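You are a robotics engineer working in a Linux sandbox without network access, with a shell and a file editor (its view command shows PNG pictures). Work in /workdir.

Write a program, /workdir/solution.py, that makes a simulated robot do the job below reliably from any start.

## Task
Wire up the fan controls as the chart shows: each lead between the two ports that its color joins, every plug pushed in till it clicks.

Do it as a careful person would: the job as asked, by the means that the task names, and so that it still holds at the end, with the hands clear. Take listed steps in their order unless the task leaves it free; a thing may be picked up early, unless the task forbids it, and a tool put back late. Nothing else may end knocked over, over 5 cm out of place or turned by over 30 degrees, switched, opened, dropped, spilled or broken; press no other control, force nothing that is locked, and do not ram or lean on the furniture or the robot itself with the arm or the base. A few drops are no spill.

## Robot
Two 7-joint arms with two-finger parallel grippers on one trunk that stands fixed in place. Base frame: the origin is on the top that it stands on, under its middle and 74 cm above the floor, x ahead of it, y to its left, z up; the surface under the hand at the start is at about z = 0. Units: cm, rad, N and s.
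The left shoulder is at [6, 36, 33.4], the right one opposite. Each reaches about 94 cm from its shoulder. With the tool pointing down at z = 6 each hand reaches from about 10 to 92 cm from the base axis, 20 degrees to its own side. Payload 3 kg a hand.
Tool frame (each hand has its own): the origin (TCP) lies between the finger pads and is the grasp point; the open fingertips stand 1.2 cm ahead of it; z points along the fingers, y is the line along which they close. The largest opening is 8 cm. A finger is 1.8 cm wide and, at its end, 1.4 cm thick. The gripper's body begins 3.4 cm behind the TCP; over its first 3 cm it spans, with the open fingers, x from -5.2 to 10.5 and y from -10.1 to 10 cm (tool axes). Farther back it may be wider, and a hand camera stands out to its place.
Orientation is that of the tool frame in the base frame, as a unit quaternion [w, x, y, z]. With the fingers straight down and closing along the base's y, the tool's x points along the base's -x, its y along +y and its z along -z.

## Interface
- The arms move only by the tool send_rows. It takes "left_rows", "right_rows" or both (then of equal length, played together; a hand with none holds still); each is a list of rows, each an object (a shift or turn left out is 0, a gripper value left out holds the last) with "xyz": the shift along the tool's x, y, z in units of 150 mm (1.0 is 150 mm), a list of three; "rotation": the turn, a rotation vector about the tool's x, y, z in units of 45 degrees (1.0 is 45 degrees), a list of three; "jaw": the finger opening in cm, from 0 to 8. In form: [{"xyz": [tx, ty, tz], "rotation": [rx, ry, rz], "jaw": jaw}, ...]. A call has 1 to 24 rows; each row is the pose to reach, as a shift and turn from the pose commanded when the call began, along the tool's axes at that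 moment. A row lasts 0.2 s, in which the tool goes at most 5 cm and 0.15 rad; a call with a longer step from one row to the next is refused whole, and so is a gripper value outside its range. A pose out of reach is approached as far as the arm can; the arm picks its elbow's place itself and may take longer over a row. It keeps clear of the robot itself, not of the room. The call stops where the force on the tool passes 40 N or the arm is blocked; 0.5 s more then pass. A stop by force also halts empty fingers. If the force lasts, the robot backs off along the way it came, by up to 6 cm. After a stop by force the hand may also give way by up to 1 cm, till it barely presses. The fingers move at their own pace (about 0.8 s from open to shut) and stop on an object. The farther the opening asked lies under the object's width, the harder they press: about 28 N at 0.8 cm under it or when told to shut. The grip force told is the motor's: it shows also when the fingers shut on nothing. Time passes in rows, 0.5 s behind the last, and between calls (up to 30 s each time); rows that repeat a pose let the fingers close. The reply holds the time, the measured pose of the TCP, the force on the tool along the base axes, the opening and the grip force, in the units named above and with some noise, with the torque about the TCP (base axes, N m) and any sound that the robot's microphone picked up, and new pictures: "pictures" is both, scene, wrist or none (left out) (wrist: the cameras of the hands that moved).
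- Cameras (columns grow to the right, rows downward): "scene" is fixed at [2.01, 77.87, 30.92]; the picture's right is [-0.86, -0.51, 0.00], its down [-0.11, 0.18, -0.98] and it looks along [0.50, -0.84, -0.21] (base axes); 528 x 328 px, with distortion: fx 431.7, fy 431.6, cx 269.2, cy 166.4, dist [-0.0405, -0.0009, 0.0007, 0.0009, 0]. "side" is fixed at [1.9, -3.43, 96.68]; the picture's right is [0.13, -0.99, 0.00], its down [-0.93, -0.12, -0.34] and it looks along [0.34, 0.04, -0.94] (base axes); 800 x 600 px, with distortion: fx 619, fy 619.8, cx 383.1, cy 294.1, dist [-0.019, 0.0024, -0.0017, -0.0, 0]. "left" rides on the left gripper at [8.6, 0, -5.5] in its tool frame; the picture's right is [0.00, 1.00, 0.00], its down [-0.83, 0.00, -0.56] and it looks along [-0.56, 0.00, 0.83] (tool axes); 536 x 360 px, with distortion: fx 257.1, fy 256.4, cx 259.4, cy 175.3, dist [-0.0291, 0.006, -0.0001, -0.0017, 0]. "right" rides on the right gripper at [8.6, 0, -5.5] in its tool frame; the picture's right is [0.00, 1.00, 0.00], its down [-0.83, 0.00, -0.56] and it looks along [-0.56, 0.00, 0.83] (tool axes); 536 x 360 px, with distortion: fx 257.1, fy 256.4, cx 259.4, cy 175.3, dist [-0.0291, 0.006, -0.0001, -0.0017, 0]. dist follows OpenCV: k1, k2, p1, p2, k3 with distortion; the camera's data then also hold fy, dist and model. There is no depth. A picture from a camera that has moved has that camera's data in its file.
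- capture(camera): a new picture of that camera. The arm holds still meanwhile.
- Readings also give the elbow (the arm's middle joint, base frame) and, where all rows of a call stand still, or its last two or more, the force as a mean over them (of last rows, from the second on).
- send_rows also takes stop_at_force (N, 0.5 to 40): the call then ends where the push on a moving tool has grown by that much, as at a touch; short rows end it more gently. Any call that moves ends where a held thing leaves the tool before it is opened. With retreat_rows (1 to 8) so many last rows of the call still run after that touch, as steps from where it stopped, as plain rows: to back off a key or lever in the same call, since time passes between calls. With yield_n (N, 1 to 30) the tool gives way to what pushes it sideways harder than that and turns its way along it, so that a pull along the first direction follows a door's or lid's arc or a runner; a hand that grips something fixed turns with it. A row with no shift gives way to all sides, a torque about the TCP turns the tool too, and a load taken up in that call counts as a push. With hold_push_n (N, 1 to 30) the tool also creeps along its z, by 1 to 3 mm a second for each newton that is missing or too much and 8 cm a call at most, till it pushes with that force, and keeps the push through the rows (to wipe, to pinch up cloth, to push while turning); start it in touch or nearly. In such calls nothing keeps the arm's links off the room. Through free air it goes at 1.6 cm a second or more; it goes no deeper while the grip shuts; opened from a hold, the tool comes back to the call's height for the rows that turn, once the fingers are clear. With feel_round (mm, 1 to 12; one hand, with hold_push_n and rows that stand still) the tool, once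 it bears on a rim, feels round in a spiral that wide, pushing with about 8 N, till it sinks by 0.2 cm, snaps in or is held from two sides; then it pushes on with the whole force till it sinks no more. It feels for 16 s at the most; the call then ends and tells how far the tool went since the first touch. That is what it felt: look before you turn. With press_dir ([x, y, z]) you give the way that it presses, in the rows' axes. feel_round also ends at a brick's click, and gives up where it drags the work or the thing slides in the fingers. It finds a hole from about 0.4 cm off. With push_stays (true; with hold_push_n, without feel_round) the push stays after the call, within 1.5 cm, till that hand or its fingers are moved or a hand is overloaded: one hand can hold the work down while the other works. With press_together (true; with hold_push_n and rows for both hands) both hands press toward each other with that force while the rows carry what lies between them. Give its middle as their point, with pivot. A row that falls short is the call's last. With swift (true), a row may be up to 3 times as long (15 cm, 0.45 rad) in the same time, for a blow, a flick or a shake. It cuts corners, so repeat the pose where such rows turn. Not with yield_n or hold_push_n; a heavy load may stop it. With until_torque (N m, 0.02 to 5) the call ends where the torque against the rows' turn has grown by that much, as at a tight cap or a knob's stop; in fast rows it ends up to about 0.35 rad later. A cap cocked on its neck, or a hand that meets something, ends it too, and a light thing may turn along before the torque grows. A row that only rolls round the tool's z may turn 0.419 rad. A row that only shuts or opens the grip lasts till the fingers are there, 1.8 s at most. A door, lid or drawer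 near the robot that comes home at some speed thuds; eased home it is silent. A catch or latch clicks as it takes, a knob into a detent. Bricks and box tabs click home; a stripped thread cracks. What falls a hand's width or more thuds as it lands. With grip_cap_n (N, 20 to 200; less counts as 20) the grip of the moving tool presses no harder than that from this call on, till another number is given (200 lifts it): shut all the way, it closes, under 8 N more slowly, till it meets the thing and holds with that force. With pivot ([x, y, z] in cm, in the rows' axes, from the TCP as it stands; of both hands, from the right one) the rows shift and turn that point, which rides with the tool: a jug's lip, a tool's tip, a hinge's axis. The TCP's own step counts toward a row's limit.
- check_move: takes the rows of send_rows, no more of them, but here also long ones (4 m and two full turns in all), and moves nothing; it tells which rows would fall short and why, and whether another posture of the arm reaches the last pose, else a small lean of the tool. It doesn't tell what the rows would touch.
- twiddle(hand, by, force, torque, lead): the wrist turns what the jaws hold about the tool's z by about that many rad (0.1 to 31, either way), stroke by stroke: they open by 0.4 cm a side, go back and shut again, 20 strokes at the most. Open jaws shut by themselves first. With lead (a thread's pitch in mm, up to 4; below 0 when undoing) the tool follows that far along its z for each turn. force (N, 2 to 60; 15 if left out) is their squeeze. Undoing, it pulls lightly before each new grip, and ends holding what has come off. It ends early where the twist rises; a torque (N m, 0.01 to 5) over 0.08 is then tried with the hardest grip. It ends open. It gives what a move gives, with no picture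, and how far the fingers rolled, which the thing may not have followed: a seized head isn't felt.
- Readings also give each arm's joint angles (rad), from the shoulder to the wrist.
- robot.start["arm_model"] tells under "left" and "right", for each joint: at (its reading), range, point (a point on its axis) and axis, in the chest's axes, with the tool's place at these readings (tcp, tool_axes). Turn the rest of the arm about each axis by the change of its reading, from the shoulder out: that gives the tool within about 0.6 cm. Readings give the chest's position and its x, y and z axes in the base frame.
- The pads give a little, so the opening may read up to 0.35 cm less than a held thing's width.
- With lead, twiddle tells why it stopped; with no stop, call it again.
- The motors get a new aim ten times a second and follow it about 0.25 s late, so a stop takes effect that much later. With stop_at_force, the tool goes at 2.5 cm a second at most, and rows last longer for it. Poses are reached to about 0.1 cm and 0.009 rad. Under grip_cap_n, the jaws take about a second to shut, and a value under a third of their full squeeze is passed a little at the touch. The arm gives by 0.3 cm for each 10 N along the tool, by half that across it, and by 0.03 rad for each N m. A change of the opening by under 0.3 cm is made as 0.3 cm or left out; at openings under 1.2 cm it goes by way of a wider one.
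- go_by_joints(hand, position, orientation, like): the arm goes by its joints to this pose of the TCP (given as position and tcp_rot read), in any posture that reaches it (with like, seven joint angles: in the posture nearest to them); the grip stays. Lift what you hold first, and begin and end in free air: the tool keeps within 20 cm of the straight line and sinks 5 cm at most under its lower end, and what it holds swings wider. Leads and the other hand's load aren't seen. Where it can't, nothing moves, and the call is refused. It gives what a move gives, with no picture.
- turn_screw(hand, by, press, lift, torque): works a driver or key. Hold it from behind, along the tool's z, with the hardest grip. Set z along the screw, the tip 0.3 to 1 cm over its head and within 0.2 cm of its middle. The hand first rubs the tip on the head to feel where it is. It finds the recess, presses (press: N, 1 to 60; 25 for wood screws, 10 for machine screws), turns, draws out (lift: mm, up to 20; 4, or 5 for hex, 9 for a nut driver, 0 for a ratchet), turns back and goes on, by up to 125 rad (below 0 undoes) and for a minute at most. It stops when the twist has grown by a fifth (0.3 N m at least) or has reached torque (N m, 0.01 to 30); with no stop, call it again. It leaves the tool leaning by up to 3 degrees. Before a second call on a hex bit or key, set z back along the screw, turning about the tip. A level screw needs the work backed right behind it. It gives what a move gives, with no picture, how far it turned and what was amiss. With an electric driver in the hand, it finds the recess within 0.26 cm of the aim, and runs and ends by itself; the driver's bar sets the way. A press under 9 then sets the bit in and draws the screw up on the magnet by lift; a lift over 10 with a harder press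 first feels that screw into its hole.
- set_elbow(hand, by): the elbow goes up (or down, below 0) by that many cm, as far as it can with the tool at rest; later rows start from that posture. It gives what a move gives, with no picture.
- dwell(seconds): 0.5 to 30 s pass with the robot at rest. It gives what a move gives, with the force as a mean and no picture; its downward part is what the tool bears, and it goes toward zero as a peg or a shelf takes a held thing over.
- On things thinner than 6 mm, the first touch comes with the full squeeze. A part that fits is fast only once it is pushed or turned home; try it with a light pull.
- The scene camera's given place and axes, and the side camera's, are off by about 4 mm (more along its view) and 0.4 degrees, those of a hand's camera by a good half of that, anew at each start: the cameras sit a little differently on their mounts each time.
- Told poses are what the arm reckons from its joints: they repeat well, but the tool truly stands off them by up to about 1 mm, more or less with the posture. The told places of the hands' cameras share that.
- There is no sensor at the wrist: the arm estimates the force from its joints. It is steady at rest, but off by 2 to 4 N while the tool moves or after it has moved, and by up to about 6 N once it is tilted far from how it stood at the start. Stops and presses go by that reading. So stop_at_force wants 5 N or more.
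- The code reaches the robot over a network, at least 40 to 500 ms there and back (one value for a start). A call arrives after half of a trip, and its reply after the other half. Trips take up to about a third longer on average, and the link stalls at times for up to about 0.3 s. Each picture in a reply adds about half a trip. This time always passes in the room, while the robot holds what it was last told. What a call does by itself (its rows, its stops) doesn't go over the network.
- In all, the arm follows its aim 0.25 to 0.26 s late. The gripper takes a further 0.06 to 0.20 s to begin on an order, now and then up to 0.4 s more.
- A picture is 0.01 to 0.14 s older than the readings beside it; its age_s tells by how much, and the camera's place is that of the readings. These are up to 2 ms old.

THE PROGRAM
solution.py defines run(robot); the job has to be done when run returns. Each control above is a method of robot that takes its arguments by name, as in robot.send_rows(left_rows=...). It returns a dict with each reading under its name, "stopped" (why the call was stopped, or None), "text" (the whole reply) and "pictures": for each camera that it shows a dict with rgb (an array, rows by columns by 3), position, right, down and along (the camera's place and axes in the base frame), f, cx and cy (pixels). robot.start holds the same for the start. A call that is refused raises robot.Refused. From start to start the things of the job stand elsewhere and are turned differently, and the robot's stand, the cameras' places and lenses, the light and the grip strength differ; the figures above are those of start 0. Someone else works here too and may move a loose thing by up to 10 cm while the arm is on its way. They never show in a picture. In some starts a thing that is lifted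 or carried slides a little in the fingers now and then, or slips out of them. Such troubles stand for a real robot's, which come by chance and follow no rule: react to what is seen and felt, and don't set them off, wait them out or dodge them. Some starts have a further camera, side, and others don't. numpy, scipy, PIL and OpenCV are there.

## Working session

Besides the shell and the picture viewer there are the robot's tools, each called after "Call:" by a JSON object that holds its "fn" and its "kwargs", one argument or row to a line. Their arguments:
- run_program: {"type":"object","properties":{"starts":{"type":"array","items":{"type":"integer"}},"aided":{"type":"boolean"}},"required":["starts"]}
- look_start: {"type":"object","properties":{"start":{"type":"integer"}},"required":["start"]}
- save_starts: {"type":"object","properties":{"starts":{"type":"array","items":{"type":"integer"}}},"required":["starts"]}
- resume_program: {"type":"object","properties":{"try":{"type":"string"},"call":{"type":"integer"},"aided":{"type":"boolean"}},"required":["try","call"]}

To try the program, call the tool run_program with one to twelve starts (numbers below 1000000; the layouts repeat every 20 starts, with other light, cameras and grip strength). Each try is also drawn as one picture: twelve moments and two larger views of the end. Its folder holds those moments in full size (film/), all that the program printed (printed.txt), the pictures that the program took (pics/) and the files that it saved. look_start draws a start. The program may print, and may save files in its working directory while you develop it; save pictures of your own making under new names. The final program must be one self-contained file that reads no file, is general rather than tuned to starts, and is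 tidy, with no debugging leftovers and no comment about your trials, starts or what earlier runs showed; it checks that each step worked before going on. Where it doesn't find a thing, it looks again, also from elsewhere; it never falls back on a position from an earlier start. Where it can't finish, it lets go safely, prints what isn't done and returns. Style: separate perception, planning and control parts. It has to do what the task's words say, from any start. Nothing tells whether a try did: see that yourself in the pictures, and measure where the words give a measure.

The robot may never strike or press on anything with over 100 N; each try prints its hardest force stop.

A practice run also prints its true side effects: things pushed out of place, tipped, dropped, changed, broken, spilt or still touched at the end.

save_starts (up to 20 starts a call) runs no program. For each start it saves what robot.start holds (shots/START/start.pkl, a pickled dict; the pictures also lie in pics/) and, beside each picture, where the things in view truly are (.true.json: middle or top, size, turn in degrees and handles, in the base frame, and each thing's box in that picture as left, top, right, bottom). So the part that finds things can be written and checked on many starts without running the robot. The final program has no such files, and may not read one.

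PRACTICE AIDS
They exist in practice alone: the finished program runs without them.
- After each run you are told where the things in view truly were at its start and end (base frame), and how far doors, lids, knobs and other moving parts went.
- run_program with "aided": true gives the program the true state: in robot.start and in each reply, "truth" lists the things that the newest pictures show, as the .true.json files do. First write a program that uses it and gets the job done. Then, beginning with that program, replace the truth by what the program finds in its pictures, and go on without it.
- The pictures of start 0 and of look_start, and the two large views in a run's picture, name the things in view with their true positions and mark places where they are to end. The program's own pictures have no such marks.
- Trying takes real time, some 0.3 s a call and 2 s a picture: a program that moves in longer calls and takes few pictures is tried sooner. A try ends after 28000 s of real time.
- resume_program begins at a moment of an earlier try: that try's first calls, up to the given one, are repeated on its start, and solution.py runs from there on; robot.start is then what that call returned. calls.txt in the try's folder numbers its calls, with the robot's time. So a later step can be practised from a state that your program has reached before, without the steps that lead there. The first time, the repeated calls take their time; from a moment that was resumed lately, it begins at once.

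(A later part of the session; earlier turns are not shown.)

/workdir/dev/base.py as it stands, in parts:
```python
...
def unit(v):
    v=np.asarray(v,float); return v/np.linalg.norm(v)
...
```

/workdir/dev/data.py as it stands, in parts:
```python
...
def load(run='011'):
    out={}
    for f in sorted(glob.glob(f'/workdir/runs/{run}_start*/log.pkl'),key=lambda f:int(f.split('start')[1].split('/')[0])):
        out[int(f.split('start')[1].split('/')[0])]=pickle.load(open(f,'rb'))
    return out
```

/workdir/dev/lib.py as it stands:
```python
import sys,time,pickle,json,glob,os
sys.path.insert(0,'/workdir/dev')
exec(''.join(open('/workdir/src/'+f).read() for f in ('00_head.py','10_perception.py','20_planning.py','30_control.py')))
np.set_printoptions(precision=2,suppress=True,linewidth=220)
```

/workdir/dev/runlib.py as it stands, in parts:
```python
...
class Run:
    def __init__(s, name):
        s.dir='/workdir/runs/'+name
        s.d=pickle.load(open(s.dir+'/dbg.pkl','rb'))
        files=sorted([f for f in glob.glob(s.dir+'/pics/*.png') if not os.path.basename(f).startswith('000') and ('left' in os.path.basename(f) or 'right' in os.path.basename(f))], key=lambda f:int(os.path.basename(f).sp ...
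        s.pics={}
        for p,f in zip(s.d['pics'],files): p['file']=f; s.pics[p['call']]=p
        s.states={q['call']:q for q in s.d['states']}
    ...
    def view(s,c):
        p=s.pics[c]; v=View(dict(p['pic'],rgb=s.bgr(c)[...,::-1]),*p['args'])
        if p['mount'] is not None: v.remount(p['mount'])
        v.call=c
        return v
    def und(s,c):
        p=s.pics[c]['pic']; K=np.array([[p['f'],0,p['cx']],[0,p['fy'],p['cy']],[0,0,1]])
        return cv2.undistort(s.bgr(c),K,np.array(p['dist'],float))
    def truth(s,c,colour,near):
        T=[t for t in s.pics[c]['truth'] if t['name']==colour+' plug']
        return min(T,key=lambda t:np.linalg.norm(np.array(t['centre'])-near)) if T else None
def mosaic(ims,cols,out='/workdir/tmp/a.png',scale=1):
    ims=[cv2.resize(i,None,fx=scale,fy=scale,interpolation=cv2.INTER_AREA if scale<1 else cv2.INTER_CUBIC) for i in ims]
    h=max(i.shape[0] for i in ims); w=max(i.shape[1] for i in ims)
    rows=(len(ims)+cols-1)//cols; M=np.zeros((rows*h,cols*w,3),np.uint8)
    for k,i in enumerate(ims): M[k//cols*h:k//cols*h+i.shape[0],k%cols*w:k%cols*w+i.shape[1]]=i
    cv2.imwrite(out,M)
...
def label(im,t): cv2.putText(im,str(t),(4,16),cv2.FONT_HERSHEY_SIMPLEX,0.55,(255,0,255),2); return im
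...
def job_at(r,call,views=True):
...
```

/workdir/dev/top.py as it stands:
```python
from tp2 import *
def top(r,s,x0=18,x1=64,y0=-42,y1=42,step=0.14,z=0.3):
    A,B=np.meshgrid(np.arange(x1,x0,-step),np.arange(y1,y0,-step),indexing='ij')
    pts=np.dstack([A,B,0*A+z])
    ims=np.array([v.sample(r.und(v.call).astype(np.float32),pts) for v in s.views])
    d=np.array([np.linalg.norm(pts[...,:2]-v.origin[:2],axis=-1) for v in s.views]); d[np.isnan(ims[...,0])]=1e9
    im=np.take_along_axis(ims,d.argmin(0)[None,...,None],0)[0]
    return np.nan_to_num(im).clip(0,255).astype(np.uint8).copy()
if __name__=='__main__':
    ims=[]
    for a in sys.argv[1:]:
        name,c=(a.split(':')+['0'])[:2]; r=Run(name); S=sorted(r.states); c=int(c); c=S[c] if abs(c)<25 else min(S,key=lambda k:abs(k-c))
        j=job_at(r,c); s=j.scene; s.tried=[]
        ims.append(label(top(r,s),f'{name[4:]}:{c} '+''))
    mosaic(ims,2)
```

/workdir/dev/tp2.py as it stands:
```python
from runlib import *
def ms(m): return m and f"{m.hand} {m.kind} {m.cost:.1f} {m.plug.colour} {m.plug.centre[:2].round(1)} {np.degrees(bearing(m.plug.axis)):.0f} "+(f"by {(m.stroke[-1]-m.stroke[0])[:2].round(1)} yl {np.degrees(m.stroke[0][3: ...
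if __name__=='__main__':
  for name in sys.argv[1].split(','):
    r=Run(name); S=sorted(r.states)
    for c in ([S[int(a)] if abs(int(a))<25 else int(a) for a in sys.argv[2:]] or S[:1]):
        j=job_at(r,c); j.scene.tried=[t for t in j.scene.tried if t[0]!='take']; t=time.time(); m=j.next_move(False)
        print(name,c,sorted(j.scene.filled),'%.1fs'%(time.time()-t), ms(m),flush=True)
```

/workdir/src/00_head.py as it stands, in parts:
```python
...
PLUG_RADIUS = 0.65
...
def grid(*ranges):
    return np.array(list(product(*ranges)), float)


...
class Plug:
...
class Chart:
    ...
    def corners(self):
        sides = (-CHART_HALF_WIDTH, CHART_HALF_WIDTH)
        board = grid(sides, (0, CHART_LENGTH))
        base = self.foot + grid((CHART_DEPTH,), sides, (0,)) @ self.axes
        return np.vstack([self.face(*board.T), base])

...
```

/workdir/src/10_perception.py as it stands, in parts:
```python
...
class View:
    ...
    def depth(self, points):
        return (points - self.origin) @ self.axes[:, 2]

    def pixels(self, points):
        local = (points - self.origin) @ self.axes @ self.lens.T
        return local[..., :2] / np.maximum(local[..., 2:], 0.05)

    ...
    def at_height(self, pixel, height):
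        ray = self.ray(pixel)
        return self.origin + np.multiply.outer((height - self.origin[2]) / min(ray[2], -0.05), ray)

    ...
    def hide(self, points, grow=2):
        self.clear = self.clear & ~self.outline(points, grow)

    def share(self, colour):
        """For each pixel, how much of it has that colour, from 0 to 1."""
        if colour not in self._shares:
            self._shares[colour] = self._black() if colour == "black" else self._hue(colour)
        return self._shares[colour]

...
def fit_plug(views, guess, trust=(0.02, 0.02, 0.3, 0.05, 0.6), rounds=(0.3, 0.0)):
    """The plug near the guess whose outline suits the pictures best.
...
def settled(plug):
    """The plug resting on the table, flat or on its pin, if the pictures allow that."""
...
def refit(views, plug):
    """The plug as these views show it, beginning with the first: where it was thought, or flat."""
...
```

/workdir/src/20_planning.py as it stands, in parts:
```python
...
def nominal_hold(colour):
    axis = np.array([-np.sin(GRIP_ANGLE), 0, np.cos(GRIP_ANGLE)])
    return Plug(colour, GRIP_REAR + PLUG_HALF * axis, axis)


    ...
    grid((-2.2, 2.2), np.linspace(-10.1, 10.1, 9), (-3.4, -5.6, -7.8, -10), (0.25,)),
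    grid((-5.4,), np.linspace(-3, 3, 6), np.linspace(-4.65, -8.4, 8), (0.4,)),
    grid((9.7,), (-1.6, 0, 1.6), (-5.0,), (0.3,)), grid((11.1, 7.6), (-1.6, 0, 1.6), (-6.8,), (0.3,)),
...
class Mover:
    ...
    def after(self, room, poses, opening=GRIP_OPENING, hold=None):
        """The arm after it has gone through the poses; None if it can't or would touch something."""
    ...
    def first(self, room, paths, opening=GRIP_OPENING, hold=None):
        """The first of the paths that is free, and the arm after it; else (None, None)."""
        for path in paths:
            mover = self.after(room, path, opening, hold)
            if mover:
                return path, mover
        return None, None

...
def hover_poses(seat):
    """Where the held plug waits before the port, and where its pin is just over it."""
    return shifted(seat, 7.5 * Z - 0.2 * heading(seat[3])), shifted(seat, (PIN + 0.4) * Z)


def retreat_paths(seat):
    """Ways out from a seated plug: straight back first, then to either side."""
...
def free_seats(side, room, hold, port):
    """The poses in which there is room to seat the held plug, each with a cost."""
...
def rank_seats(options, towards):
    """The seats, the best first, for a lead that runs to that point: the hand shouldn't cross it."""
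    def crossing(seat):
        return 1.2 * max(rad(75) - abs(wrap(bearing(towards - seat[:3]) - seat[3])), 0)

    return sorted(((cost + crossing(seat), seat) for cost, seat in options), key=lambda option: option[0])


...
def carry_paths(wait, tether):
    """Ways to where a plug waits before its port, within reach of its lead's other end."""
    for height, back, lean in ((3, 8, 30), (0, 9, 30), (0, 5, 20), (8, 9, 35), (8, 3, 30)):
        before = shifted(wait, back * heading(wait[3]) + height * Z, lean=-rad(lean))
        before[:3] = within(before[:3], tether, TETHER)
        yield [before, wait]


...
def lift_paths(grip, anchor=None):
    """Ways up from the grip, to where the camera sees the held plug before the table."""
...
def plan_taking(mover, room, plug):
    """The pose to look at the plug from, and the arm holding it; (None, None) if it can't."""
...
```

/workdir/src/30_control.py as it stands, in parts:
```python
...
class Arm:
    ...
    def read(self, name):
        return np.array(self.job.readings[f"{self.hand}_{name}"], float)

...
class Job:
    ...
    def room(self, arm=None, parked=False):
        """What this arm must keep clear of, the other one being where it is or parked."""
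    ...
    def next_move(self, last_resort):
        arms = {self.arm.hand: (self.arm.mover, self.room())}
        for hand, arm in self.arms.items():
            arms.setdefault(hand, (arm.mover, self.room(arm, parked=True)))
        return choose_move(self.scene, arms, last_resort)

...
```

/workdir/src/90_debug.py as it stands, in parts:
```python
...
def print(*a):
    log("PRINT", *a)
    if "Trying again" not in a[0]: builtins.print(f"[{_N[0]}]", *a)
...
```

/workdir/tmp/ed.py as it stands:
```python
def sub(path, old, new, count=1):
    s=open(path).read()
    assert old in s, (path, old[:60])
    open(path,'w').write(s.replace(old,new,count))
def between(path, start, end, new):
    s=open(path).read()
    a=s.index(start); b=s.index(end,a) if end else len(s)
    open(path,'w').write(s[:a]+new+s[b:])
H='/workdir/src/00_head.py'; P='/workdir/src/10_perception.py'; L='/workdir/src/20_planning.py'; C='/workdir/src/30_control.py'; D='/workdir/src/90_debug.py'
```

```bash
cd /workdir && grep -v -E "refind|seated|hole|hold|press|heard snap" runs/024_start1/dbg.txt | cut -c1-420 | head -40
```

```text
[0] RESUMED 022_start1 394
[8] SURVEY left t=970 cpu 4.4 filled [0, 1, 3, 4, 6, 7, 8, 9] chart [52.89  4.6 ] 2.0 views [4, 6, 8]
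[8]     black [49.02  8.15  0.63] yaw 100 dip 3 m 0.87
[8]     black [ 55.21 -27.21   0.9 ] yaw -84 dip 7 m 0.79
[8] MOVE cpu 0.7 right cost 15.9 black [49.02  8.15  0.63] yaw 100 dip 3 m 0.87 -> free [0. 0.] [-18.  -7.] open 6.6
[30]    haul [49.87  0.47] [array([49.87,  0.47,  1.71]), array([ 50.08, -21.01,   1.71]), array([ 52.39, -23.93,   1.71]), array([ 52.89, -38.42,   1.71]), array([ 49.11, -30.55,  30.71])] helper [-4.7  3.9 26.4] w 0.29
[103]    hauled to [ 49.32 -30.44  30.93] helper [ 0.6 -0.2 24.3] w 0.29 2 0 0 2 1 1 1 2 1 1 1 1 1 1 2 1 1 1 0 0 0 1 2 0 2 1 0 1 0 1 2 5 7 6 7 5 5 5 7 1 1 2 2 3 3 3 2 2 2 1 2 2 3 2 2 3 4 3 2 2 3 1 2 2 5 3 3 3 2 2 3 2 2
[119] SURVEY right t=1138 cpu 2.4 filled [0, 1, 3, 4, 6, 7, 8, 9] chart [53.57  4.06] 2.2 views [115, 117, 119]
[119]     black [38.92 10.74  0.5 ] yaw -125 dip 3 m 0.81
[119]     black [45.18 -8.34  0.61] yaw -61 dip 2 m 0.76
[119] MOVE cpu 3.2 left cost 3.7 black [38.92 10.74  0.5 ] yaw -125 dip 3 m 0.81 -> port 2 seat end [44.44 -3.9   0.65] mate [45.18 -8.34  0.61]
[166] SURVEY left t=1258 cpu 3.3 filled [0, 1, 2, 3, 4, 6, 7, 8, 9] chart [53.3   4.43] 2.8 views [162, 164, 166]
[166]     black [33.83  4.4   0.59] yaw -67 dip -3 m 0.88
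[166] MOVE cpu 1.1 left cost -3.4 black [33.83  4.4   0.59] yaw -67 dip -3 m 0.88 -> drag [8.47 0.  ] [-67.18  15.  ] open 2.3
[170]    heard None stopped stopped in row 3 (left hand): the force on the tool changed by as much as was asked; the commanded pose now lies on the row's line, as far along as th
[170]    stop at [34.11  4.12  3.6 ] [-67.  15.] force [0.8 0.  5.7] -> [0.8 0.5 2.6] guard 8
[171]    heard None stopped stopped in row 3 (left hand): the force on the tool changed by as much as was asked; the commanded pose now lies on the row's line, as far along as th
[171]    stop at [34.07  4.1   3.47] [-67.  15.] force [0.8 0.5 2.6] -> [-0.3  0.2  2. ] guard 8
[172] PRINT Trying again: the fingers came down on something
[180] SURVEY left t=1289 cpu 3.0 filled [0, 1, 2, 3, 4, 6, 7, 8, 9] chart [53.3   4.35] 2.8 views [176, 178, 180]
[180] MOVE cpu 1.1 left cost -0.0 black [25.96 12.46  4.7 ] yaw -180 dip 90 m 0.00 -> port 2 reseat end [44.17 -3.93  0.65] mate [33.85  4.41  0.54]
[188]    heard pop stopped 
[227] SURVEY left t=1405 cpu 2.8 filled [0, 1, 2, 3, 4, 6, 7, 8, 9] chart [53.3   4.43] 2.8 views [223, 225, 227]
[227]     black [34.45  3.82  0.53] yaw -66 dip -2 m 0.88
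[227] MOVE cpu 1.3 left cost -1.7 black [34.45  3.82  0.53] yaw -66 dip -2 m 0.88 -> push [7.62 3.42] [204.17 -12.  ] open 0.0
[243] SURVEY left t=1445 cpu 2.0 filled [0, 1, 2, 3, 4, 6, 7, 8, 9] chart [53.3   4.52] 2.5 views [239, 241, 243]
[243]     black [42.1   7.6   0.58] yaw -34 dip 9 m 0.80
[243] MOVE cpu 2.0 left cost -4.0 black [42.1   7.6   0.58] yaw -34 dip 9 m 0.80 -> port 5 seat end [26.03 12.77  7.  ] mate None
[280] SURVEY left t=1518 cpu 0.3 filled [0, 1, 2, 3, 4, 5, 6, 7, 8, 9] chart [53.3   4.52] 2.6 views [276, 278, 280]
[282] PRINT All five leads are plugged in.
[282] END [('blu', [26.0, 7.5, 4.7]), ('blu', [25.9, -0.5, 4.8]), ('gre', [38.8, -26.4, 4.7]), ('gre', [26.0, -10.5, 4.8]), ('red', [26.0, 26.5, 4.7]), ('red', [26.0, 17.5, 4.7]), ('yel', [26.0, -24.5, 4.7]), ('yel', [26.1, -15.5, 4.8]), ('bla', [26.0, 12.5, 4.8]), ('bla', [26.0, -5.5, 4.7])]
```

```bash
cd /workdir/dev && python top.py 023_start0:117 023_start0:162 024_start1:119 024_start1:166 024_start1:227 024_start1:243; ls ../runs/024_start1/pics | head -3;  ls ../runs/024_start1/pics | wc -l
```

```text
440_left.json
440_left.png
442_scene.json
70
```

View /workdir/tmp/a.png

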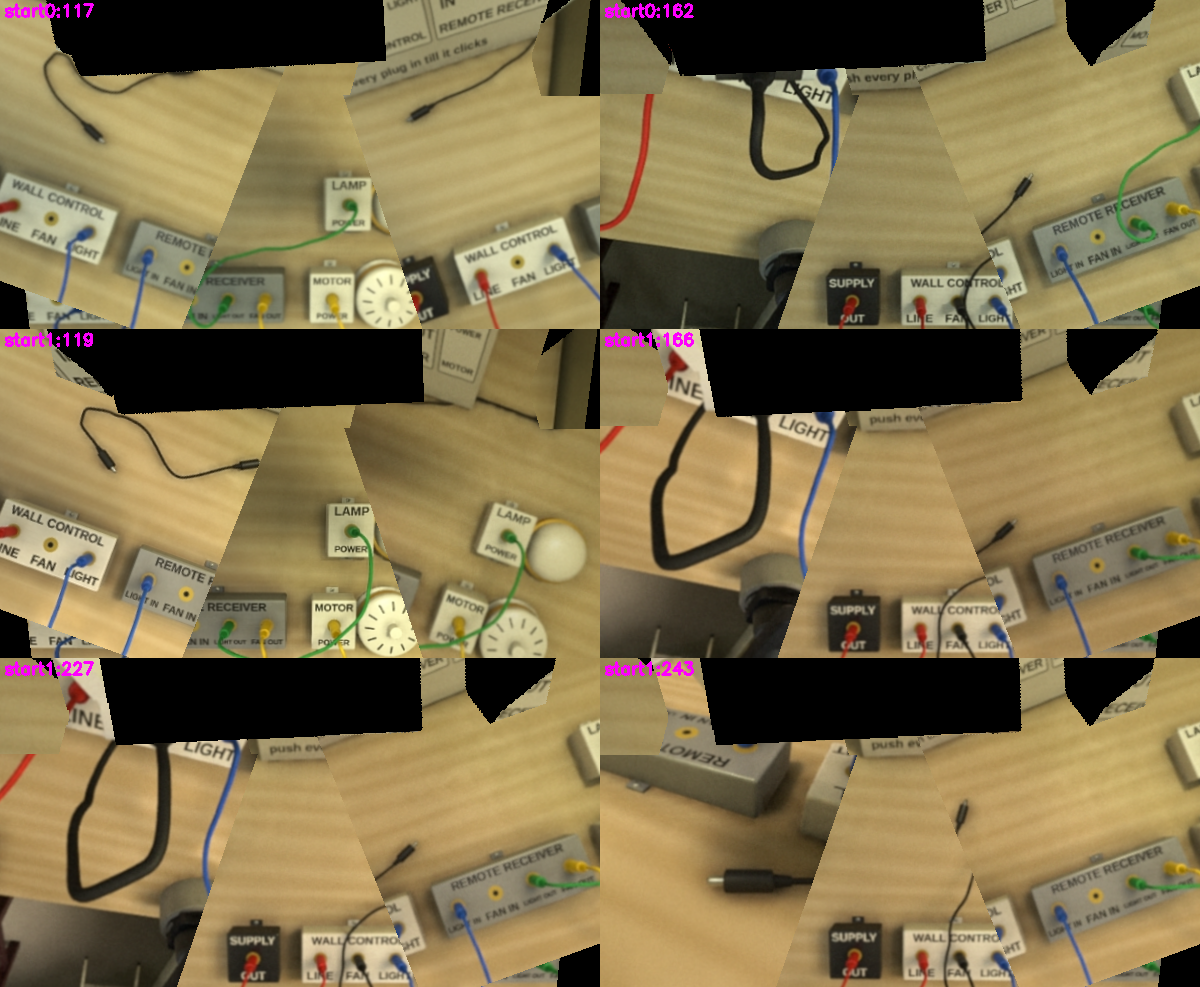

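```bash
cd /workdir/tmp && cat > e12.py <<'E'
from ed import *
sub(L,'''    grid((-5.4,), np.linspace(-3, 3, 6)''','''    grid((-0.75, 0.75), np.linspace(-10.1, 10.1, 9), (-3.4,), (0.25,)), grid((-3.8,), (-2, 0, 2), (-4.65,), (0.4,)),
    grid((-5.4,), np.linspace(-3, 3, 6)''')
sub('/workdir/dev/runlib.py',"zip(s.d['pics'],files)","zip(s.d['pics'],files[-len(s.d['pics']):])")
E
python e12.py; cd ..; for s in 1 10 14; do grep -B7 -A3 "can't be brought" runs/022_start$s/dbg.txt | cut -c1-250; echo; done; grep -B8 -A3 "turned too far" runs/022_start2/dbg.txt | cut -c1-250;  grep -B6 "came down on" runs/022_start15/dbg.txt | cut -c1-250
```

```text
[233]    press True at [26.76 17.14] grip 30.0: 1.14/0 1.02/1 0.92/3 0.80/4 0.68/7 0.61/9 0.50/8 0.34/10 0.17/10 0.14/13 0.14/6
[243] SURVEY left t=599 cpu 5.3 filled [1, 6, 7, 8, 9] chart [52.95  4.57] 2.0 views [239, 241, 243]
[243]     red [42.64 35.89  0.7 ] yaw 14 dip 1 m 0.92
[243]     seated: [('red', [26.0, 17.5, 4.7], 0)]
[243] MOVE cpu 6.5 left cost -7.1 red [42.64 35.89  0.7 ] yaw 14 dip 1 m 0.92 -> port 0 seat end [25.93 17.5   7.  ] mate None
[245]    refind red [42.61 35.9   0.65] yaw 14 dip 0 m 0.93  err [-0.09  0.   -0.05] true dip 0
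[247]    refind red [42.59 35.91  0.65] yaw 14 dip 0 m 0.93  err [-0.11  0.01 -0.05] true dip 0
[252] PRINT Trying again: the plug can't be brought to its port as it is held
[260] SURVEY left t=646 cpu 5.8 filled [1, 6, 7, 8, 9] chart [52.83  4.57] 2.0 views [256, 258, 260]
[260]     black [ 54.98 -26.95   1.36] yaw -84 dip 10 m 0.79
[260]     seated: []

[152]    press True at [26.84 12.43] grip 31.8: 1.18/-2 1.05/-1 0.95/1 0.84/3 0.81/6 0.71/9 0.63/13 0.58/15 0.41/16 0.26/15 0.14/15 0.14/4
[162] SURVEY left t=424 cpu 5.5 filled [1, 3, 4] chart [54.47 -3.25] 0.1 views [158, 160, 162]
[162]     red [41.07 30.34  0.42] yaw 12 dip 2 m 0.91
[162]     seated: [('red', [26.0, 12.5, 4.7], 1)]
[162] MOVE cpu 8.5 left cost -7.5 red [41.07 30.34  0.42] yaw 12 dip 2 m 0.91 -> port 0 seat end [25.93 12.48  7.  ] mate None
[164]    refind red [41.12 30.36  0.65] yaw 11 dip 0 m 0.91  err [-0.08 -0.04 -0.05] true dip 0
[166]    refind red [41.14 30.35  0.65] yaw 11 dip 0 m 0.94  err [-0.06 -0.05 -0.05] true dip 0
[171] PRINT Trying again: the plug can't be brought to its port as it is held
[179] SURVEY left t=473 cpu 3.7 filled [1, 3, 4] chart [54.47 -3.49] 0.1 views [175, 177, 179]
[179]     seated: []
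[179] MOVE cpu 6.1 right cost -4.6 red [41.04 30.26  0.54] yaw 12 dip 1 m 0.91 -> port 0 seat end [25.93 12.48  7.  ] mate None

[418] SURVEY left t=1116 cpu 2.6 filled [0, 1, 3, 4, 6, 7, 8, 9] chart [53.21  7.85] 1.8 views [414, 416, 418]
[418]     black [49.35 16.27  0.64] yaw 81 dip 8 m 0.83
[418]     black [ 42.03 -19.27   0.39] yaw -109 dip -8 m 0.82
[418]     seated: []
[418] MOVE cpu 1.9 left cost 5.1 black [ 42.03 -19.27   0.39] yaw -109 dip -8 m 0.82 -> port 5 seat end [44.14 11.    0.65] mate [49.35 16.27  0.64]
[421]    refind black [ 42.02 -19.23   0.65] yaw -109 dip -0 m 0.81  err [ 0.02 -0.03  0.05] true dip 0
[423]    refind black [ 42.07 -19.1    1.19] yaw -108 dip -21 m 0.69  err [0.07 0.1  0.59] true dip 0
[428] PRINT Trying again: the plug can't be brought to its port as it is held
[436] SURVEY left t=1158 cpu 2.4 filled [0, 1, 3, 4, 6, 7, 8, 9] chart [53.21  7.77] 1.7 views [432, 434, 436]
[436]     seated: []
[436] MOVE cpu 1.8 left cost 7.7 black [ 41.98 -19.22   0.38] yaw -109 dip -8 m 0.79 -> drag [0.23 3.  ] [-108.32    0.  ] open 2.4

[495]     black [ 59.53 -26.71   1.03] yaw 44 dip 5 m 0.75
[495]     black [ 41.59 -23.94   0.81] yaw 101 dip -13 m 0.71
[495]     seated: []
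[495] MOVE cpu 2.2 right cost 8.7 black [ 41.59 -23.94   0.81] yaw 101 dip -13 m 0.71 -> port 2 seat end [44.13 -8.94  0.65] mate [ 59.53 -26.71   1.03]
[498]    refind black [ 41.57 -23.93   0.89] yaw 101 dip -16 m 0.75  err [-0.13 -0.03  0.19] true dip 0
[500]    refind black [ 41.55 -23.93   0.82] yaw 101 dip 8 m 0.71  err [-0.15 -0.03  0.12] true dip 0
[512]    hole [25.9   7.53] shift [-0.03  0.07]
[514]    hold [-0.17  0.09  1.2 ] th 88 m 0.84 prior [-0.32  1.1 ] 72 w 1.16 yl [15. 72.] true [-0.29 -0.03  1.25] tilt 16
[519] PRINT Trying again: the plug has turned too far in the fingers
[527] SURVEY right t=1292 cpu 2.3 filled [0, 1, 3, 4, 6, 7, 8, 9] chart [54.21  1.39] 4.3 views [523, 525, 527]
[527]     black [41.05 15.82  0.8 ] yaw 70 dip 15 m 0.81
[527]     black [40.07 -9.54  0.32] yaw 179 dip 3 m 0.71
[391] MOVE cpu 1.2 right cost 9.0 black [51.95 18.8   0.57] yaw 86 dip 7 m 0.88 -> drag [-8.7  6. ] [ 30. -31.] open 5.1
[393]    refind black [52.04 18.99  0.65] yaw 88 dip 0 m 0.76  err [ 0.24  0.19 -0.05] true dip 0
[395]    heard None stopped stopped in row 6 (right hand): the force on the tool changed by as much as was asked; the commanded pose now lies on the row's line, as far along as t
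[395]    stop at [51.4  18.76  2.24] [ 30. -31.] force [-0.1 -1.5 -1.2] -> [-2.  -0.7  0.2] guard 8
[396]    heard None stopped stopped in row 2 (right hand): the force on the tool changed by as much as was asked; the commanded pose now lies on the row's line, as far along as t
[396]    stop at [51.54 18.69  2.18] [ 30. -31.] force [-2.  -0.7  0.2] -> [-2.8 -0.9  0.4] guard 8
[397] PRINT Trying again: the fingers came down on something
--
[405] MOVE cpu 1.3 right cost 12.2 black [51.99 18.91  0.43] yaw 87 dip 5 m 0.88 -> drag [-8.68  6.  ] [ 29.65 -31.  ] open 5.2
[407]    refind black [52.03 19.03  0.65] yaw 87 dip 0 m 0.76  err [ 0.23  0.23 -0.05] true dip 0
[409]    heard None stopped stopped in row 6 (right hand): the force on the tool changed by as much as was asked; the commanded pose now lies on the row's line, as far along as t
[409]    stop at [51.48 18.78  2.11] [ 30. -31.] force [-1.5 -0.9 -0.3] -> [-2.5 -0.7  0.8] guard 8
[410]    heard None stopped stopped in row 2 (right hand): the force on the tool changed by as much as was asked; the commanded pose now lies on the row's line, as far along as t
[410]    stop at [51.52 18.74  2.1 ] [ 30. -31.] force [-2.5 -0.7  0.8] -> [-2.9  1.6  1.8] guard 8
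[411] PRINT Trying again: the fingers came down on something
```

```bash
cd /workdir && cat > /tmp/h3.py <<'E'
import sys; sys.path.insert(0,'/workdir/dev')
from tp2 import *
for name,c in (('022_start1',243),('022_start10',162)):
    r=Run(name); j=job_at(r,c); j.scene.tried=[]; s=j.scene
    m=j.next_move(False); print(ms(m)); arm=j.arms['left']; room=j.room(arm,parked=True)
    look,holding=plan_taking(arm.mover,room,m.plug); print(holding.joints,holding.pose)
    hold=nominal_hold('red')
    for lift in lift_paths(holding.pose,m.other_end):
        lifted=holding.after(room,lift,1.3); print('lift',lift[-1],lifted and lifted.joints)
        if not lifted: continue
        seats=rank_seats(free_seats(1,room,hold,m.port),m.other_end); print(len(seats))
        for _,seat in seats[:6]+seats[6:30:4]:
            wait,hover=hover_poses(seat); res=[]
            for path in carry_paths(wait,m.other_end):
                there=lifted.after(room,path,1.3,hold); seated=there and there.after(room,[hover,seat],1.3)
                res.append('-' if not there else 'w' if not seated else 'OK' if seated.first(room,retreat_paths(seat)[:4])[0] else 's')
            print('  ',np.degrees(seat[3:]).round(),res, seated and seated.joints)
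        break
    print(arm.chain.limits.T)
E
python /tmp/h3.py
```

```text
left seat -7.1 red [42.6 35.9] 14 port 0 end [25.9 17.5]
[ 0.46  0.49 -0.42  2.88 -0.21 -0.47  0.55] [42.02 35.74  1.57  0.25 -0.29]
lift [40.09 35.24 11.57  0.25  0.26] [-0.23 -0.04  0.23  2.74  0.12  0.69  0.15]
57
   [ 0. 72.] ['OK', 'OK', 'OK', 'OK', 'OK'] [-0.08  0.57  0.28  2.41  0.1   1.42  0.17]
   [-5. 72.] ['OK', 'OK', 'OK', 'OK', 'OK'] [-0.06  0.57  0.3   2.4   0.05  1.43  0.18]
   [ 5. 72.] ['OK', 'OK', 'OK', 'OK', 'OK'] [-0.1   0.56  0.26  2.43  0.16  1.4   0.17]
   [-10.  72.] ['OK', 'OK', 'OK', 'OK', 'OK'] [-0.04  0.58  0.31  2.39 -0.    1.45  0.18]
   [10. 72.] ['OK', 'OK', 'OK', 'OK', 'OK'] [-0.12  0.55  0.24  2.44  0.21  1.39  0.17]
   [15. 72.] ['OK', 'OK', 'OK', 'OK', 'OK'] [-0.14  0.54  0.22  2.46  0.27  1.37  0.16]
   [20. 72.] ['OK', 'OK', 'OK', 'OK', 'OK'] [-0.16  0.53  0.21  2.48  0.32  1.35  0.15]
   [40. 72.] ['OK', 'OK', 'OK', 'OK', 'OK'] [-0.21  0.48  0.13  2.58  0.57  1.29  0.1 ]
   [50. 72.] ['OK', 'OK', 'OK', 'OK', 'OK'] [-0.23  0.46  0.08  2.64  0.7   1.27  0.06]
   [55. 72.] ['OK', 'OK', 'OK', 'OK', 'OK'] [-0.23  0.45  0.05  2.67  0.76  1.26  0.04]
   [60. 72.] ['OK', 'OK', 'OK', 'OK', '-'] None
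   [65. 72.] ['OK', 'OK', 'OK', 'OK', '-'] None
[[-2.86 -1.73 -2.86  0.1  -2.86 -0.58 -3.65]
 [ 2.86  1.73  2.86  3.04  2.86  3.12  2.08]]
left seat -7.5 red [41.1 30.3] 12 port 0 end [25.9 12.5]
[ 0.85  0.55 -0.66  2.88 -0.42 -0.48  0.92] [40.45 30.21  1.31  0.21 -0.28]
lift [38.5  29.79 11.31  0.21  0.26] [-0.32 -0.06  0.49  2.78  0.21  0.67  0.2 ]
57
   [ 0. 72.] ['OK', 'OK', 'OK', 'OK', 'OK'] [-0.17  0.63  0.46  2.38  0.11  1.4   0.3 ]
   [-5. 72.] ['OK', 'OK', 'OK', 'OK', 'OK'] [-0.15  0.64  0.47  2.35  0.06  1.43  0.3 ]
   [ 5. 72.] ['OK', 'OK', 'OK', 'OK', 'OK'] [-0.19  0.61  0.44  2.4   0.17  1.38  0.29]
   [-10.  72.] ['OK', 'OK', 'OK', 'OK', 'OK'] [-0.12  0.65  0.49  2.34  0.    1.45  0.3 ]
   [10. 72.] ['OK', 'OK', 'OK', 'OK', 'OK'] [-0.21  0.6   0.43  2.42  0.23  1.35  0.28]
   [15. 72.] ['OK', 'OK', 'OK', 'OK', 'OK'] [-0.23  0.58  0.41  2.45  0.29  1.32  0.27]
   [20. 72.] ['OK', 'OK', 'OK', 'OK', 'OK'] [-0.25  0.57  0.39  2.48  0.35  1.3   0.25]
   [40. 72.] ['OK', 'OK', 'OK', 'OK', 'OK'] [-0.29  0.5   0.32  2.6   0.63  1.21  0.17]
   [50. 72.] ['OK', 'OK', 'OK', 'OK', 'OK'] [-0.3   0.47  0.28  2.66  0.78  1.18  0.11]
   [55. 72.] ['OK', 'OK', 'OK', 'OK', 'OK'] [-0.3   0.46  0.26  2.69  0.86  1.17  0.08]
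   [15. 68.] ['OK', 'OK', 'OK', 'OK', 'OK'] [-0.22  0.53  0.42  2.5   0.3   1.26  0.26]
   [-15.  72.] ['OK', 'OK', 'OK', 'OK', 'OK'] [-0.1   0.66  0.5   2.32 -0.05  1.48  0.3 ]
[[-2.86 -1.73 -2.86  0.1  -2.86 -0.58 -3.65]
 [ 2.86  1.73  2.86  3.04  2.86  3.12  2.08]]
```

```bash
cd /workdir && grep -h "refind" runs/01[5-9]_*/dbg.txt runs/02*/dbg.txt | python -c "
import sys,re,numpy as np
R={}
for l in sys.stdin:
    m=re.search(r'refind (\w+) \[(.*?)\] yaw (\S+) dip (\S+) m (\S+)\s+err \[(.*?)\] true dip (\S+)',l)
    if not m: continue
    e=np.array(m[6].split(),float); z=float(m[2].split()[2]); R.setdefault(m[1],[]).append((*e,float(m[4]),float(m[7]),z-e[2]))
for c,v in R.items():
    v=np.array(v); de=np.abs(np.abs(v[:,3])-v[:,4]); print(c,len(v),'xy>0.25',(np.hypot(v[:,0],v[:,1])>0.25).sum(),'z>0.25',(abs(v[:,2])>0.25).sum(),'dip>8',(de>8).sum(),'true z>0.9',(v[:,5]>0.9).sum(),'true dip>8',(v[:,4]>8).sum())
"; grep -H "refind" runs/01[7-9]_*/dbg.txt runs/02*/dbg.txt | python -c "
import sys,re,numpy as np
for l in sys.stdin:
    m=re.search(r'refind (\w+) \[(.*?)\] yaw (\S+) dip (\S+) m (\S+)\s+err \[(.*?)\] true dip (\S+)',l)
    if m and (abs(abs(float(m[4]))-float(m[7]))>8 or abs(float(m[6].split()[2]))>0.25): print(l.strip()[5:].replace('dbg.txt',''))
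" | tail -40
```

```text
red 149 xy>0.25 3 z>0.25 4 dip>8 4 true z>0.9 8 true dip>8 20
blue 133 xy>0.25 2 z>0.25 6 dip>8 4 true z>0.9 16 true dip>8 24
yellow 153 xy>0.25 5 z>0.25 5 dip>8 6 true z>0.9 10 true dip>8 19
green 147 xy>0.25 9 z>0.25 1 dip>8 1 true z>0.9 5 true dip>8 5
black 241 xy>0.25 40 z>0.25 12 dip>8 13 true z>0.9 6 true dip>8 16
017_start1/:[158]    refind blue [ 46.16 -23.2    1.  ] yaw -72 dip 17 m 0.86  err [0.06 0.   0.3 ] true dip 0
017_start1/:[262]    refind black [ 41.17 -19.58   1.35] yaw -111 dip -19 m 0.69  err [0.07 0.22 0.75] true dip 0
017_start11/:[556]    refind green [43.13  4.28  0.65] yaw -7 dip -0 m 0.89  err [ 0.03  0.08 -0.35] true dip -3
017_start11/:[623]    refind yellow [41.44 15.66  0.65] yaw 104 dip 0 m 0.82  err [ 0.04 -0.04 -0.15] true dip 9
017_start14/:[42]    refind red [ 41.33 -15.2    1.02] yaw -90 dip 18 m 0.77  err [-0.07  0.1   0.32] true dip 0
017_start14/:[44]    refind red [ 41.42 -15.26   1.07] yaw -91 dip 21 m 0.82  err [0.02 0.04 0.37] true dip 0
017_start19/:[668]    refind yellow [ 41.06 -19.51   0.98] yaw 34 dip 16 m 0.78  err [-0.04 -0.01  0.18] true dip 6
017_start2/:[87]    refind blue [44.59 -9.86  1.33] yaw 5 dip 40 m 0.80  err [-0.11 -0.06 -0.27] true dip 43
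017_start2/:[89]    refind blue [44.64 -9.83  1.33] yaw 5 dip 40 m 0.87  err [-0.06 -0.03 -0.27] true dip 43
017_start3/:[817]    refind black [25.78 -5.38  5.11] yaw -15 dip 88 m 0.68  err [-0.22  0.12  0.41] true dip 89
017_start3/:[819]    refind black [25.65 -5.35  4.44] yaw -22 dip 82 m 0.69  err [-0.35  0.15 -0.26] true dip 89
017_start4/:[88]    refind blue [45.63 -5.13  0.65] yaw 7 dip -0 m 0.88  err [-0.17  0.17 -0.35] true dip -2
017_start4/:[90]    refind blue [45.67 -5.18  0.65] yaw 6 dip 0 m 0.89  err [-0.13  0.12 -0.35] true dip -2
017_start4/:[819]    refind black [ 47.6  -20.8    0.95] yaw 18 dip 14 m 0.69  err [-0.3  -0.    0.25] true dip 0
017_start4/:[838]    refind black [ 44.6  -11.31   0.95] yaw 68 dip 14 m 0.71  err [-0.1   0.19  0.25] true dip 0
017_start7/:[688]    refind yellow [41.28 -9.74  1.09] yaw 36 dip 22 m 0.75  err [0.08 0.06 0.29] true dip 8
022_start1/:[300]    refind blue [ 46.08 -22.97   1.23] yaw -71 dip 31 m 0.78  err [-0.02  0.23  0.53] true dip 0
022_start1/:[683]    refind black [ 50.33 -43.87   1.11] yaw -138 dip -9 m 0.73  err [-0.17  0.23  0.41] true dip 0
022_start1/:[744]    refind black [ 42.98 -38.47   0.85] yaw -172 dip -12 m 0.63  err [0.48 0.13 0.25] true dip 0
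022_start14/:[41]    refind blue [34.25 20.94  0.85] yaw 88 dip 9 m 0.87  err [-0.05  0.14  0.25] true dip 0
022_start14/:[385]    refind black [ 49.65 -16.93   0.85] yaw -88 dip 9 m 0.70  err [-0.15  0.27  0.25] true dip 0
022_start14/:[423]    refind black [ 42.07 -19.1    1.19] yaw -108 dip -21 m 0.69  err [0.07 0.1  0.59] true dip 0
022_start2/:[165]    refind red [44.23  3.6   1.33] yaw -13 dip 40 m 0.90  err [ 0.03  0.   -0.27] true dip 41
022_start2/:[167]    refind red [44.23  3.63  1.33] yaw -13 dip 40 m 0.93  err [ 0.03  0.03 -0.27] true dip 41
022_start2/:[498]    refind black [ 41.57 -23.93   0.89] yaw 101 dip -16 m 0.75  err [-0.13 -0.03  0.19] true dip 0
```

```bash
cd /workdir && cat > /tmp/v.py <<'E'
import sys; sys.path.insert(0,'/workdir/dev')
from runlib import *
ims=[]
for name,col,calls,near in (('022_start14','black',(421,423),(42,-19.2,.6)),('022_start2','black',(498,500),(41.6,-24,.6)),('022_start1','blue',(300,),(46,-23,.6)),('017_start1','black',(262,),(41,-19.6,.6))):
    r=Run(name)
    for c in calls:
        v=r.view(c); u,w=v.pixels(np.array(near)).astype(int); h=int(3.2*v.focal/v.depth(np.array(near)))
        sl=(slice(max(w-h,0),w+h),slice(max(u-h,0),u+h))
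        a=cv2.resize(r.und(c)[sl],(280,280),interpolation=cv2.INTER_CUBIC); b=cv2.cvtColor(cv2.resize((v.share(col)[sl]*255).astype(np.uint8),(280,280)),cv2.COLOR_GRAY2BGR)
        ims+= [label(np.clip(a*1.6,0,255).astype(np.uint8),c),b]
mosaic(ims,4)
E
python /tmp/v.py
```

```text
(no output)
```

View /workdir/tmp/a.png

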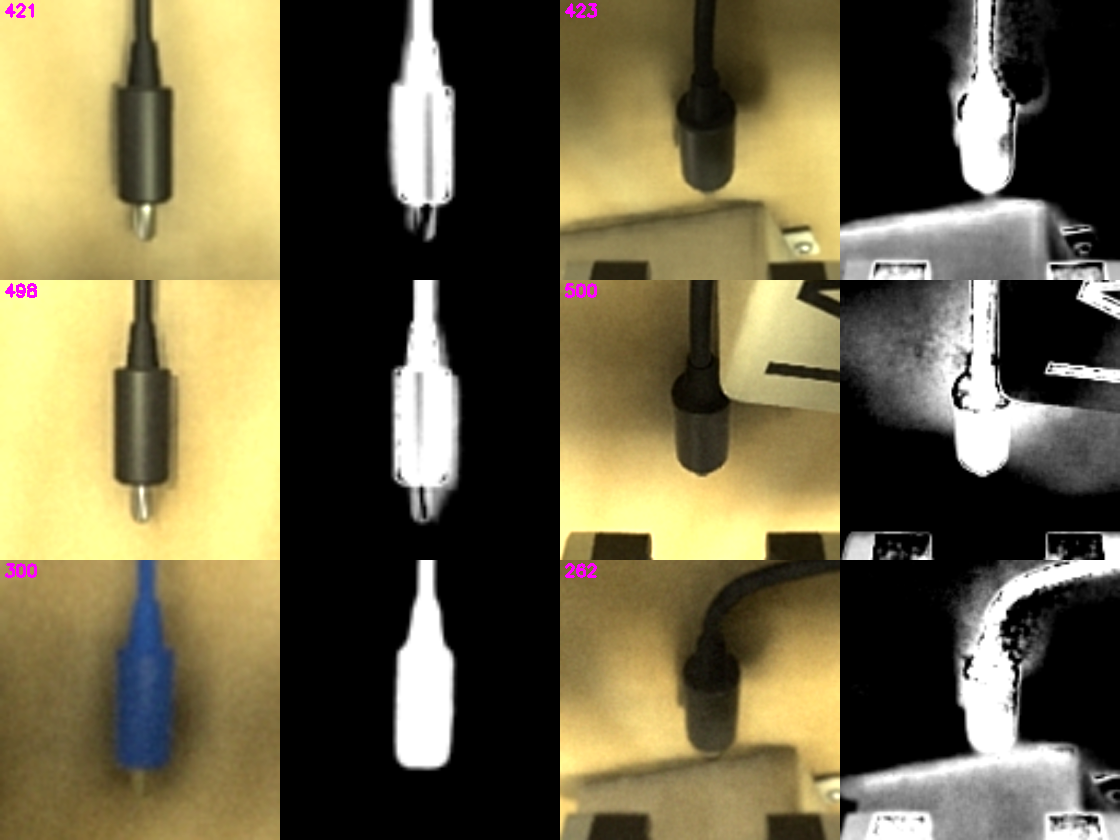

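```bash
cd /workdir && cat > dev/mkset.py <<'E'
from runlib import *
import re
S=[]
for d in sorted(glob.glob('/workdir/runs/01[7-8]_*')+glob.glob('/workdir/runs/02[2-9]_*')):
    name=os.path.basename(d)
    try: r=Run(name)
    except Exception as e: print(name,e); continue
    L=open(d+'/dbg.txt').read().split('\n'); cur=None
    for l in L:
        m=re.match(r'\[(\d+)\] MOVE.* cost \S+ (\w+) \[(.*?)\]',l)
        if m:
            c=int(m[1]); st=r.states.get(c); cur=None
            if st and st['plugs'] and 'reseat' not in l:
                p=min(st['plugs'],key=lambda p:np.linalg.norm(p[1]-np.array(m[3].split(),float)))
                cur=dict(run=name,state=c,plug=p,calls=[]); S.append(cur)
        m=re.match(r'\[(\d+)\]\s+refind',l)
        if m and cur is not None: cur['calls'].append(int(m[1]))
S=[s for s in S if s['calls'] and s['plug'][1][2]<3]
pickle.dump(S,open('/workdir/tmp/set.pkl','wb')); print(len(S),sum(len(s['calls'])==2 for s in S))
E
cat > dev/evalfit.py <<'E'
from runlib import *
S=pickle.load(open('/workdir/tmp/set.pkl','rb'))
def cases(sel):
    r=None
    for s in S:
        if not sel(s): continue
        if r is None or not r.dir.endswith(s['run']): r=Run(s['run'])
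        st=r.states[s['state']]; chart=Chart(*st['chart'])
        sv=[r.view(c) for c in st['views']]
        for v in sv: v.hide(chart.corners())
        p=Plug(*s['plug']); T=r.truth(s['calls'][-1],p.colour,p.centre)
        if T is None or np.linalg.norm(np.array(T['centre'])-p.centre)>2: continue
        yield s,p,sv,[r.view(c) for c in s['calls']],np.array(T['centre']),90-T.get('tilt',90)
def report(res):
    for k,v in res.items():
        e=np.array([x[1] for x in v]); 
        print(f'{k:14s} n {len(e)} xy>.25 {(np.hypot(e[:,0],e[:,1])>0.25).sum()} xy>.4 {(np.hypot(e[:,0],e[:,1])>0.4).sum()} z>.25 {(abs(e[:,2])>0.25).sum()} z>.4 {(abs(e[:,2])>0.4).sum()} dip>6 {(e[:,3]>6).sum()} dip>12 {(e[:,3]>12).sum()} rms {np.sqrt((e**2).mean(0))}')
def err(p,c,dip): return [*(p.centre-c),abs(abs(np.degrees(np.arcsin(-p.axis[2])))-abs(dip))]
E
cd dev && python mkset.py && cat > /tmp/e.py <<'E'
import sys; sys.path.insert(0,'/workdir/dev')
from evalfit import *
import runlib, lib
part=int(sys.argv[1])
def lying(views, plug):
    flat=Plug(plug.colour, views[0].at_height(views[0].pixels(plug.centre), PLUG_RADIUS), unit(plug.axis*(1,1,0)+1e-6*X))
    return fit_plug(views, flat, trust=(0.02,0.02,30,0.05,30))
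out=[]
for i,(s,p,sv,vs,c,dip) in enumerate(cases(lambda s:len(s['calls'])==2 and hash(s['state'])%2==part)):
    a=refit([vs[0]]+sv,p); a1=settled(a); b=refit([vs[1],vs[0]],a1)
    b2=refit([vs[1],vs[0]]+sv,a1)
    f=lying([vs[1],vs[0]],b); f2=lying([vs[1],vs[0]]+sv,b2); f0=lying([vs[0]]+sv,a)
    out.append(dict(s=s,c=c,dip=dip,fits={k:(q.colour,q.centre,q.axis,q.match) for k,q in dict(a=a,b=b,b2=b2,f=f,f2=f2,f0=f0).items()}))
pickle.dump(out,open(f'/workdir/tmp/fits{part}.pkl','wb'))
E
time (OMP_NUM_THREADS=1 python /tmp/e.py 0 & OMP_NUM_THREADS=1 python /tmp/e.py 1; wait)
cat > /tmp/e2.py <<'E'
import sys; sys.path.insert(0,'/workdir/dev')
from evalfit import *
O=sum((pickle.load(open(f'/workdir/tmp/fits{i}.pkl','rb')) for i in (0,1)),[])
for black in (True,False):
  res={}
  for o in O:
    F={k:Plug(*v) for k,v in o['fits'].items()}
    if (F['a'].colour=='black')!=black: continue
    V={k:settled(F[k]) for k in ('a','b','b2')}
    for m in (0.02,0.04,0.07):
        for k,f in (('a','f0'),('b','f'),('b2','f2')): V[f'{k}/{m}']=settled(F[f] if F[f].match>F[k].match-m else F[k])
    for k,v in V.items(): res.setdefault(k,[]).append((o,err(v,o['c'],o['dip'])))
  print('black' if black else 'others'); report(res)
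E
python /tmp/e2.py
```

```text
355 204
black
a              n 53 xy>.25 3 xy>.4 0 z>.25 0 z>.4 0 dip>6 3 dip>12 2 rms [0.09 0.13 0.07 3.24]
b              n 53 xy>.25 9 xy>.4 2 z>.25 2 z>.4 2 dip>6 6 dip>12 2 rms [0.1  0.16 0.15 4.54]
b2             n 53 xy>.25 3 xy>.4 0 z>.25 1 z>.4 1 dip>6 2 dip>12 0 rms [0.09 0.13 0.09 2.09]
a/0.02         n 53 xy>.25 3 xy>.4 0 z>.25 0 z>.4 0 dip>6 0 dip>12 0 rms [0.09 0.12 0.05 1.07]
b/0.02         n 53 xy>.25 8 xy>.4 0 z>.25 0 z>.4 0 dip>6 5 dip>12 1 rms [0.11 0.15 0.07 2.99]
b2/0.02        n 53 xy>.25 3 xy>.4 0 z>.25 0 z>.4 0 dip>6 1 dip>12 0 rms [0.09 0.12 0.06 1.49]
a/0.04         n 53 xy>.25 3 xy>.4 0 z>.25 0 z>.4 0 dip>6 2 dip>12 0 rms [0.09 0.12 0.07 2.12]
b/0.04         n 53 xy>.25 7 xy>.4 0 z>.25 2 z>.4 1 dip>6 4 dip>12 3 rms [0.11 0.14 0.1  4.47]
b2/0.04        n 53 xy>.25 3 xy>.4 0 z>.25 0 z>.4 0 dip>6 2 dip>12 0 rms [0.09 0.12 0.07 2.11]
a/0.07         n 53 xy>.25 3 xy>.4 0 z>.25 1 z>.4 0 dip>6 4 dip>12 2 rms [0.09 0.11 0.09 3.59]
b/0.07         n 53 xy>.25 8 xy>.4 0 z>.25 2 z>.4 1 dip>6 5 dip>12 3 rms [0.11 0.15 0.11 4.68]
b2/0.07        n 53 xy>.25 3 xy>.4 0 z>.25 2 z>.4 1 dip>6 5 dip>12 3 rms [0.09 0.11 0.11 4.68]
others
a              n 151 xy>.25 8 xy>.4 0 z>.25 6 z>.4 1 dip>6 8 dip>12 3 rms [0.1  0.09 0.1  3.79]
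b              n 151 xy>.25 1 xy>.4 0 z>.25 5 z>.4 0 dip>6 6 dip>12 2 rms [0.09 0.08 0.08 2.79]
b2             n 151 xy>.25 7 xy>.4 0 z>.25 5 z>.4 0 dip>6 5 dip>12 2 rms [0.09 0.09 0.08 2.91]
a/0.02         n 151 xy>.25 8 xy>.4 0 z>.25 5 z>.4 1 dip>6 3 dip>12 2 rms [0.1  0.09 0.09 3.23]
b/0.02         n 151 xy>.25 4 xy>.4 0 z>.25 4 z>.4 0 dip>6 9 dip>12 1 rms [0.1  0.08 0.09 2.67]
b2/0.02        n 151 xy>.25 8 xy>.4 0 z>.25 4 z>.4 0 dip>6 6 dip>12 1 rms [0.09 0.09 0.08 2.48]
a/0.04         n 151 xy>.25 8 xy>.4 0 z>.25 5 z>.4 1 dip>6 6 dip>12 2 rms [0.1  0.09 0.09 3.47]
b/0.04         n 151 xy>.25 7 xy>.4 0 z>.25 6 z>.4 0 dip>6 12 dip>12 2 rms [0.1  0.09 0.1  3.19]
b2/0.04        n 151 xy>.25 7 xy>.4 0 z>.25 3 z>.4 0 dip>6 4 dip>12 0 rms [0.1  0.1  0.08 1.97]
a/0.07         n 151 xy>.25 8 xy>.4 0 z>.25 3 z>.4 0 dip>6 8 dip>12 0 rms [0.1  0.1  0.09 2.53]
b/0.07         n 151 xy>.25 7 xy>.4 0 z>.25 7 z>.4 1 dip>6 14 dip>12 3 rms [0.1  0.09 0.11 3.94]
b2/0.07        n 151 xy>.25 7 xy>.4 0 z>.25 4 z>.4 0 dip>6 9 dip>12 0 rms [0.09 0.1  0.09 2.66]
real	2m45.888s
user	4m51.108s
sys	0m1.189s
```

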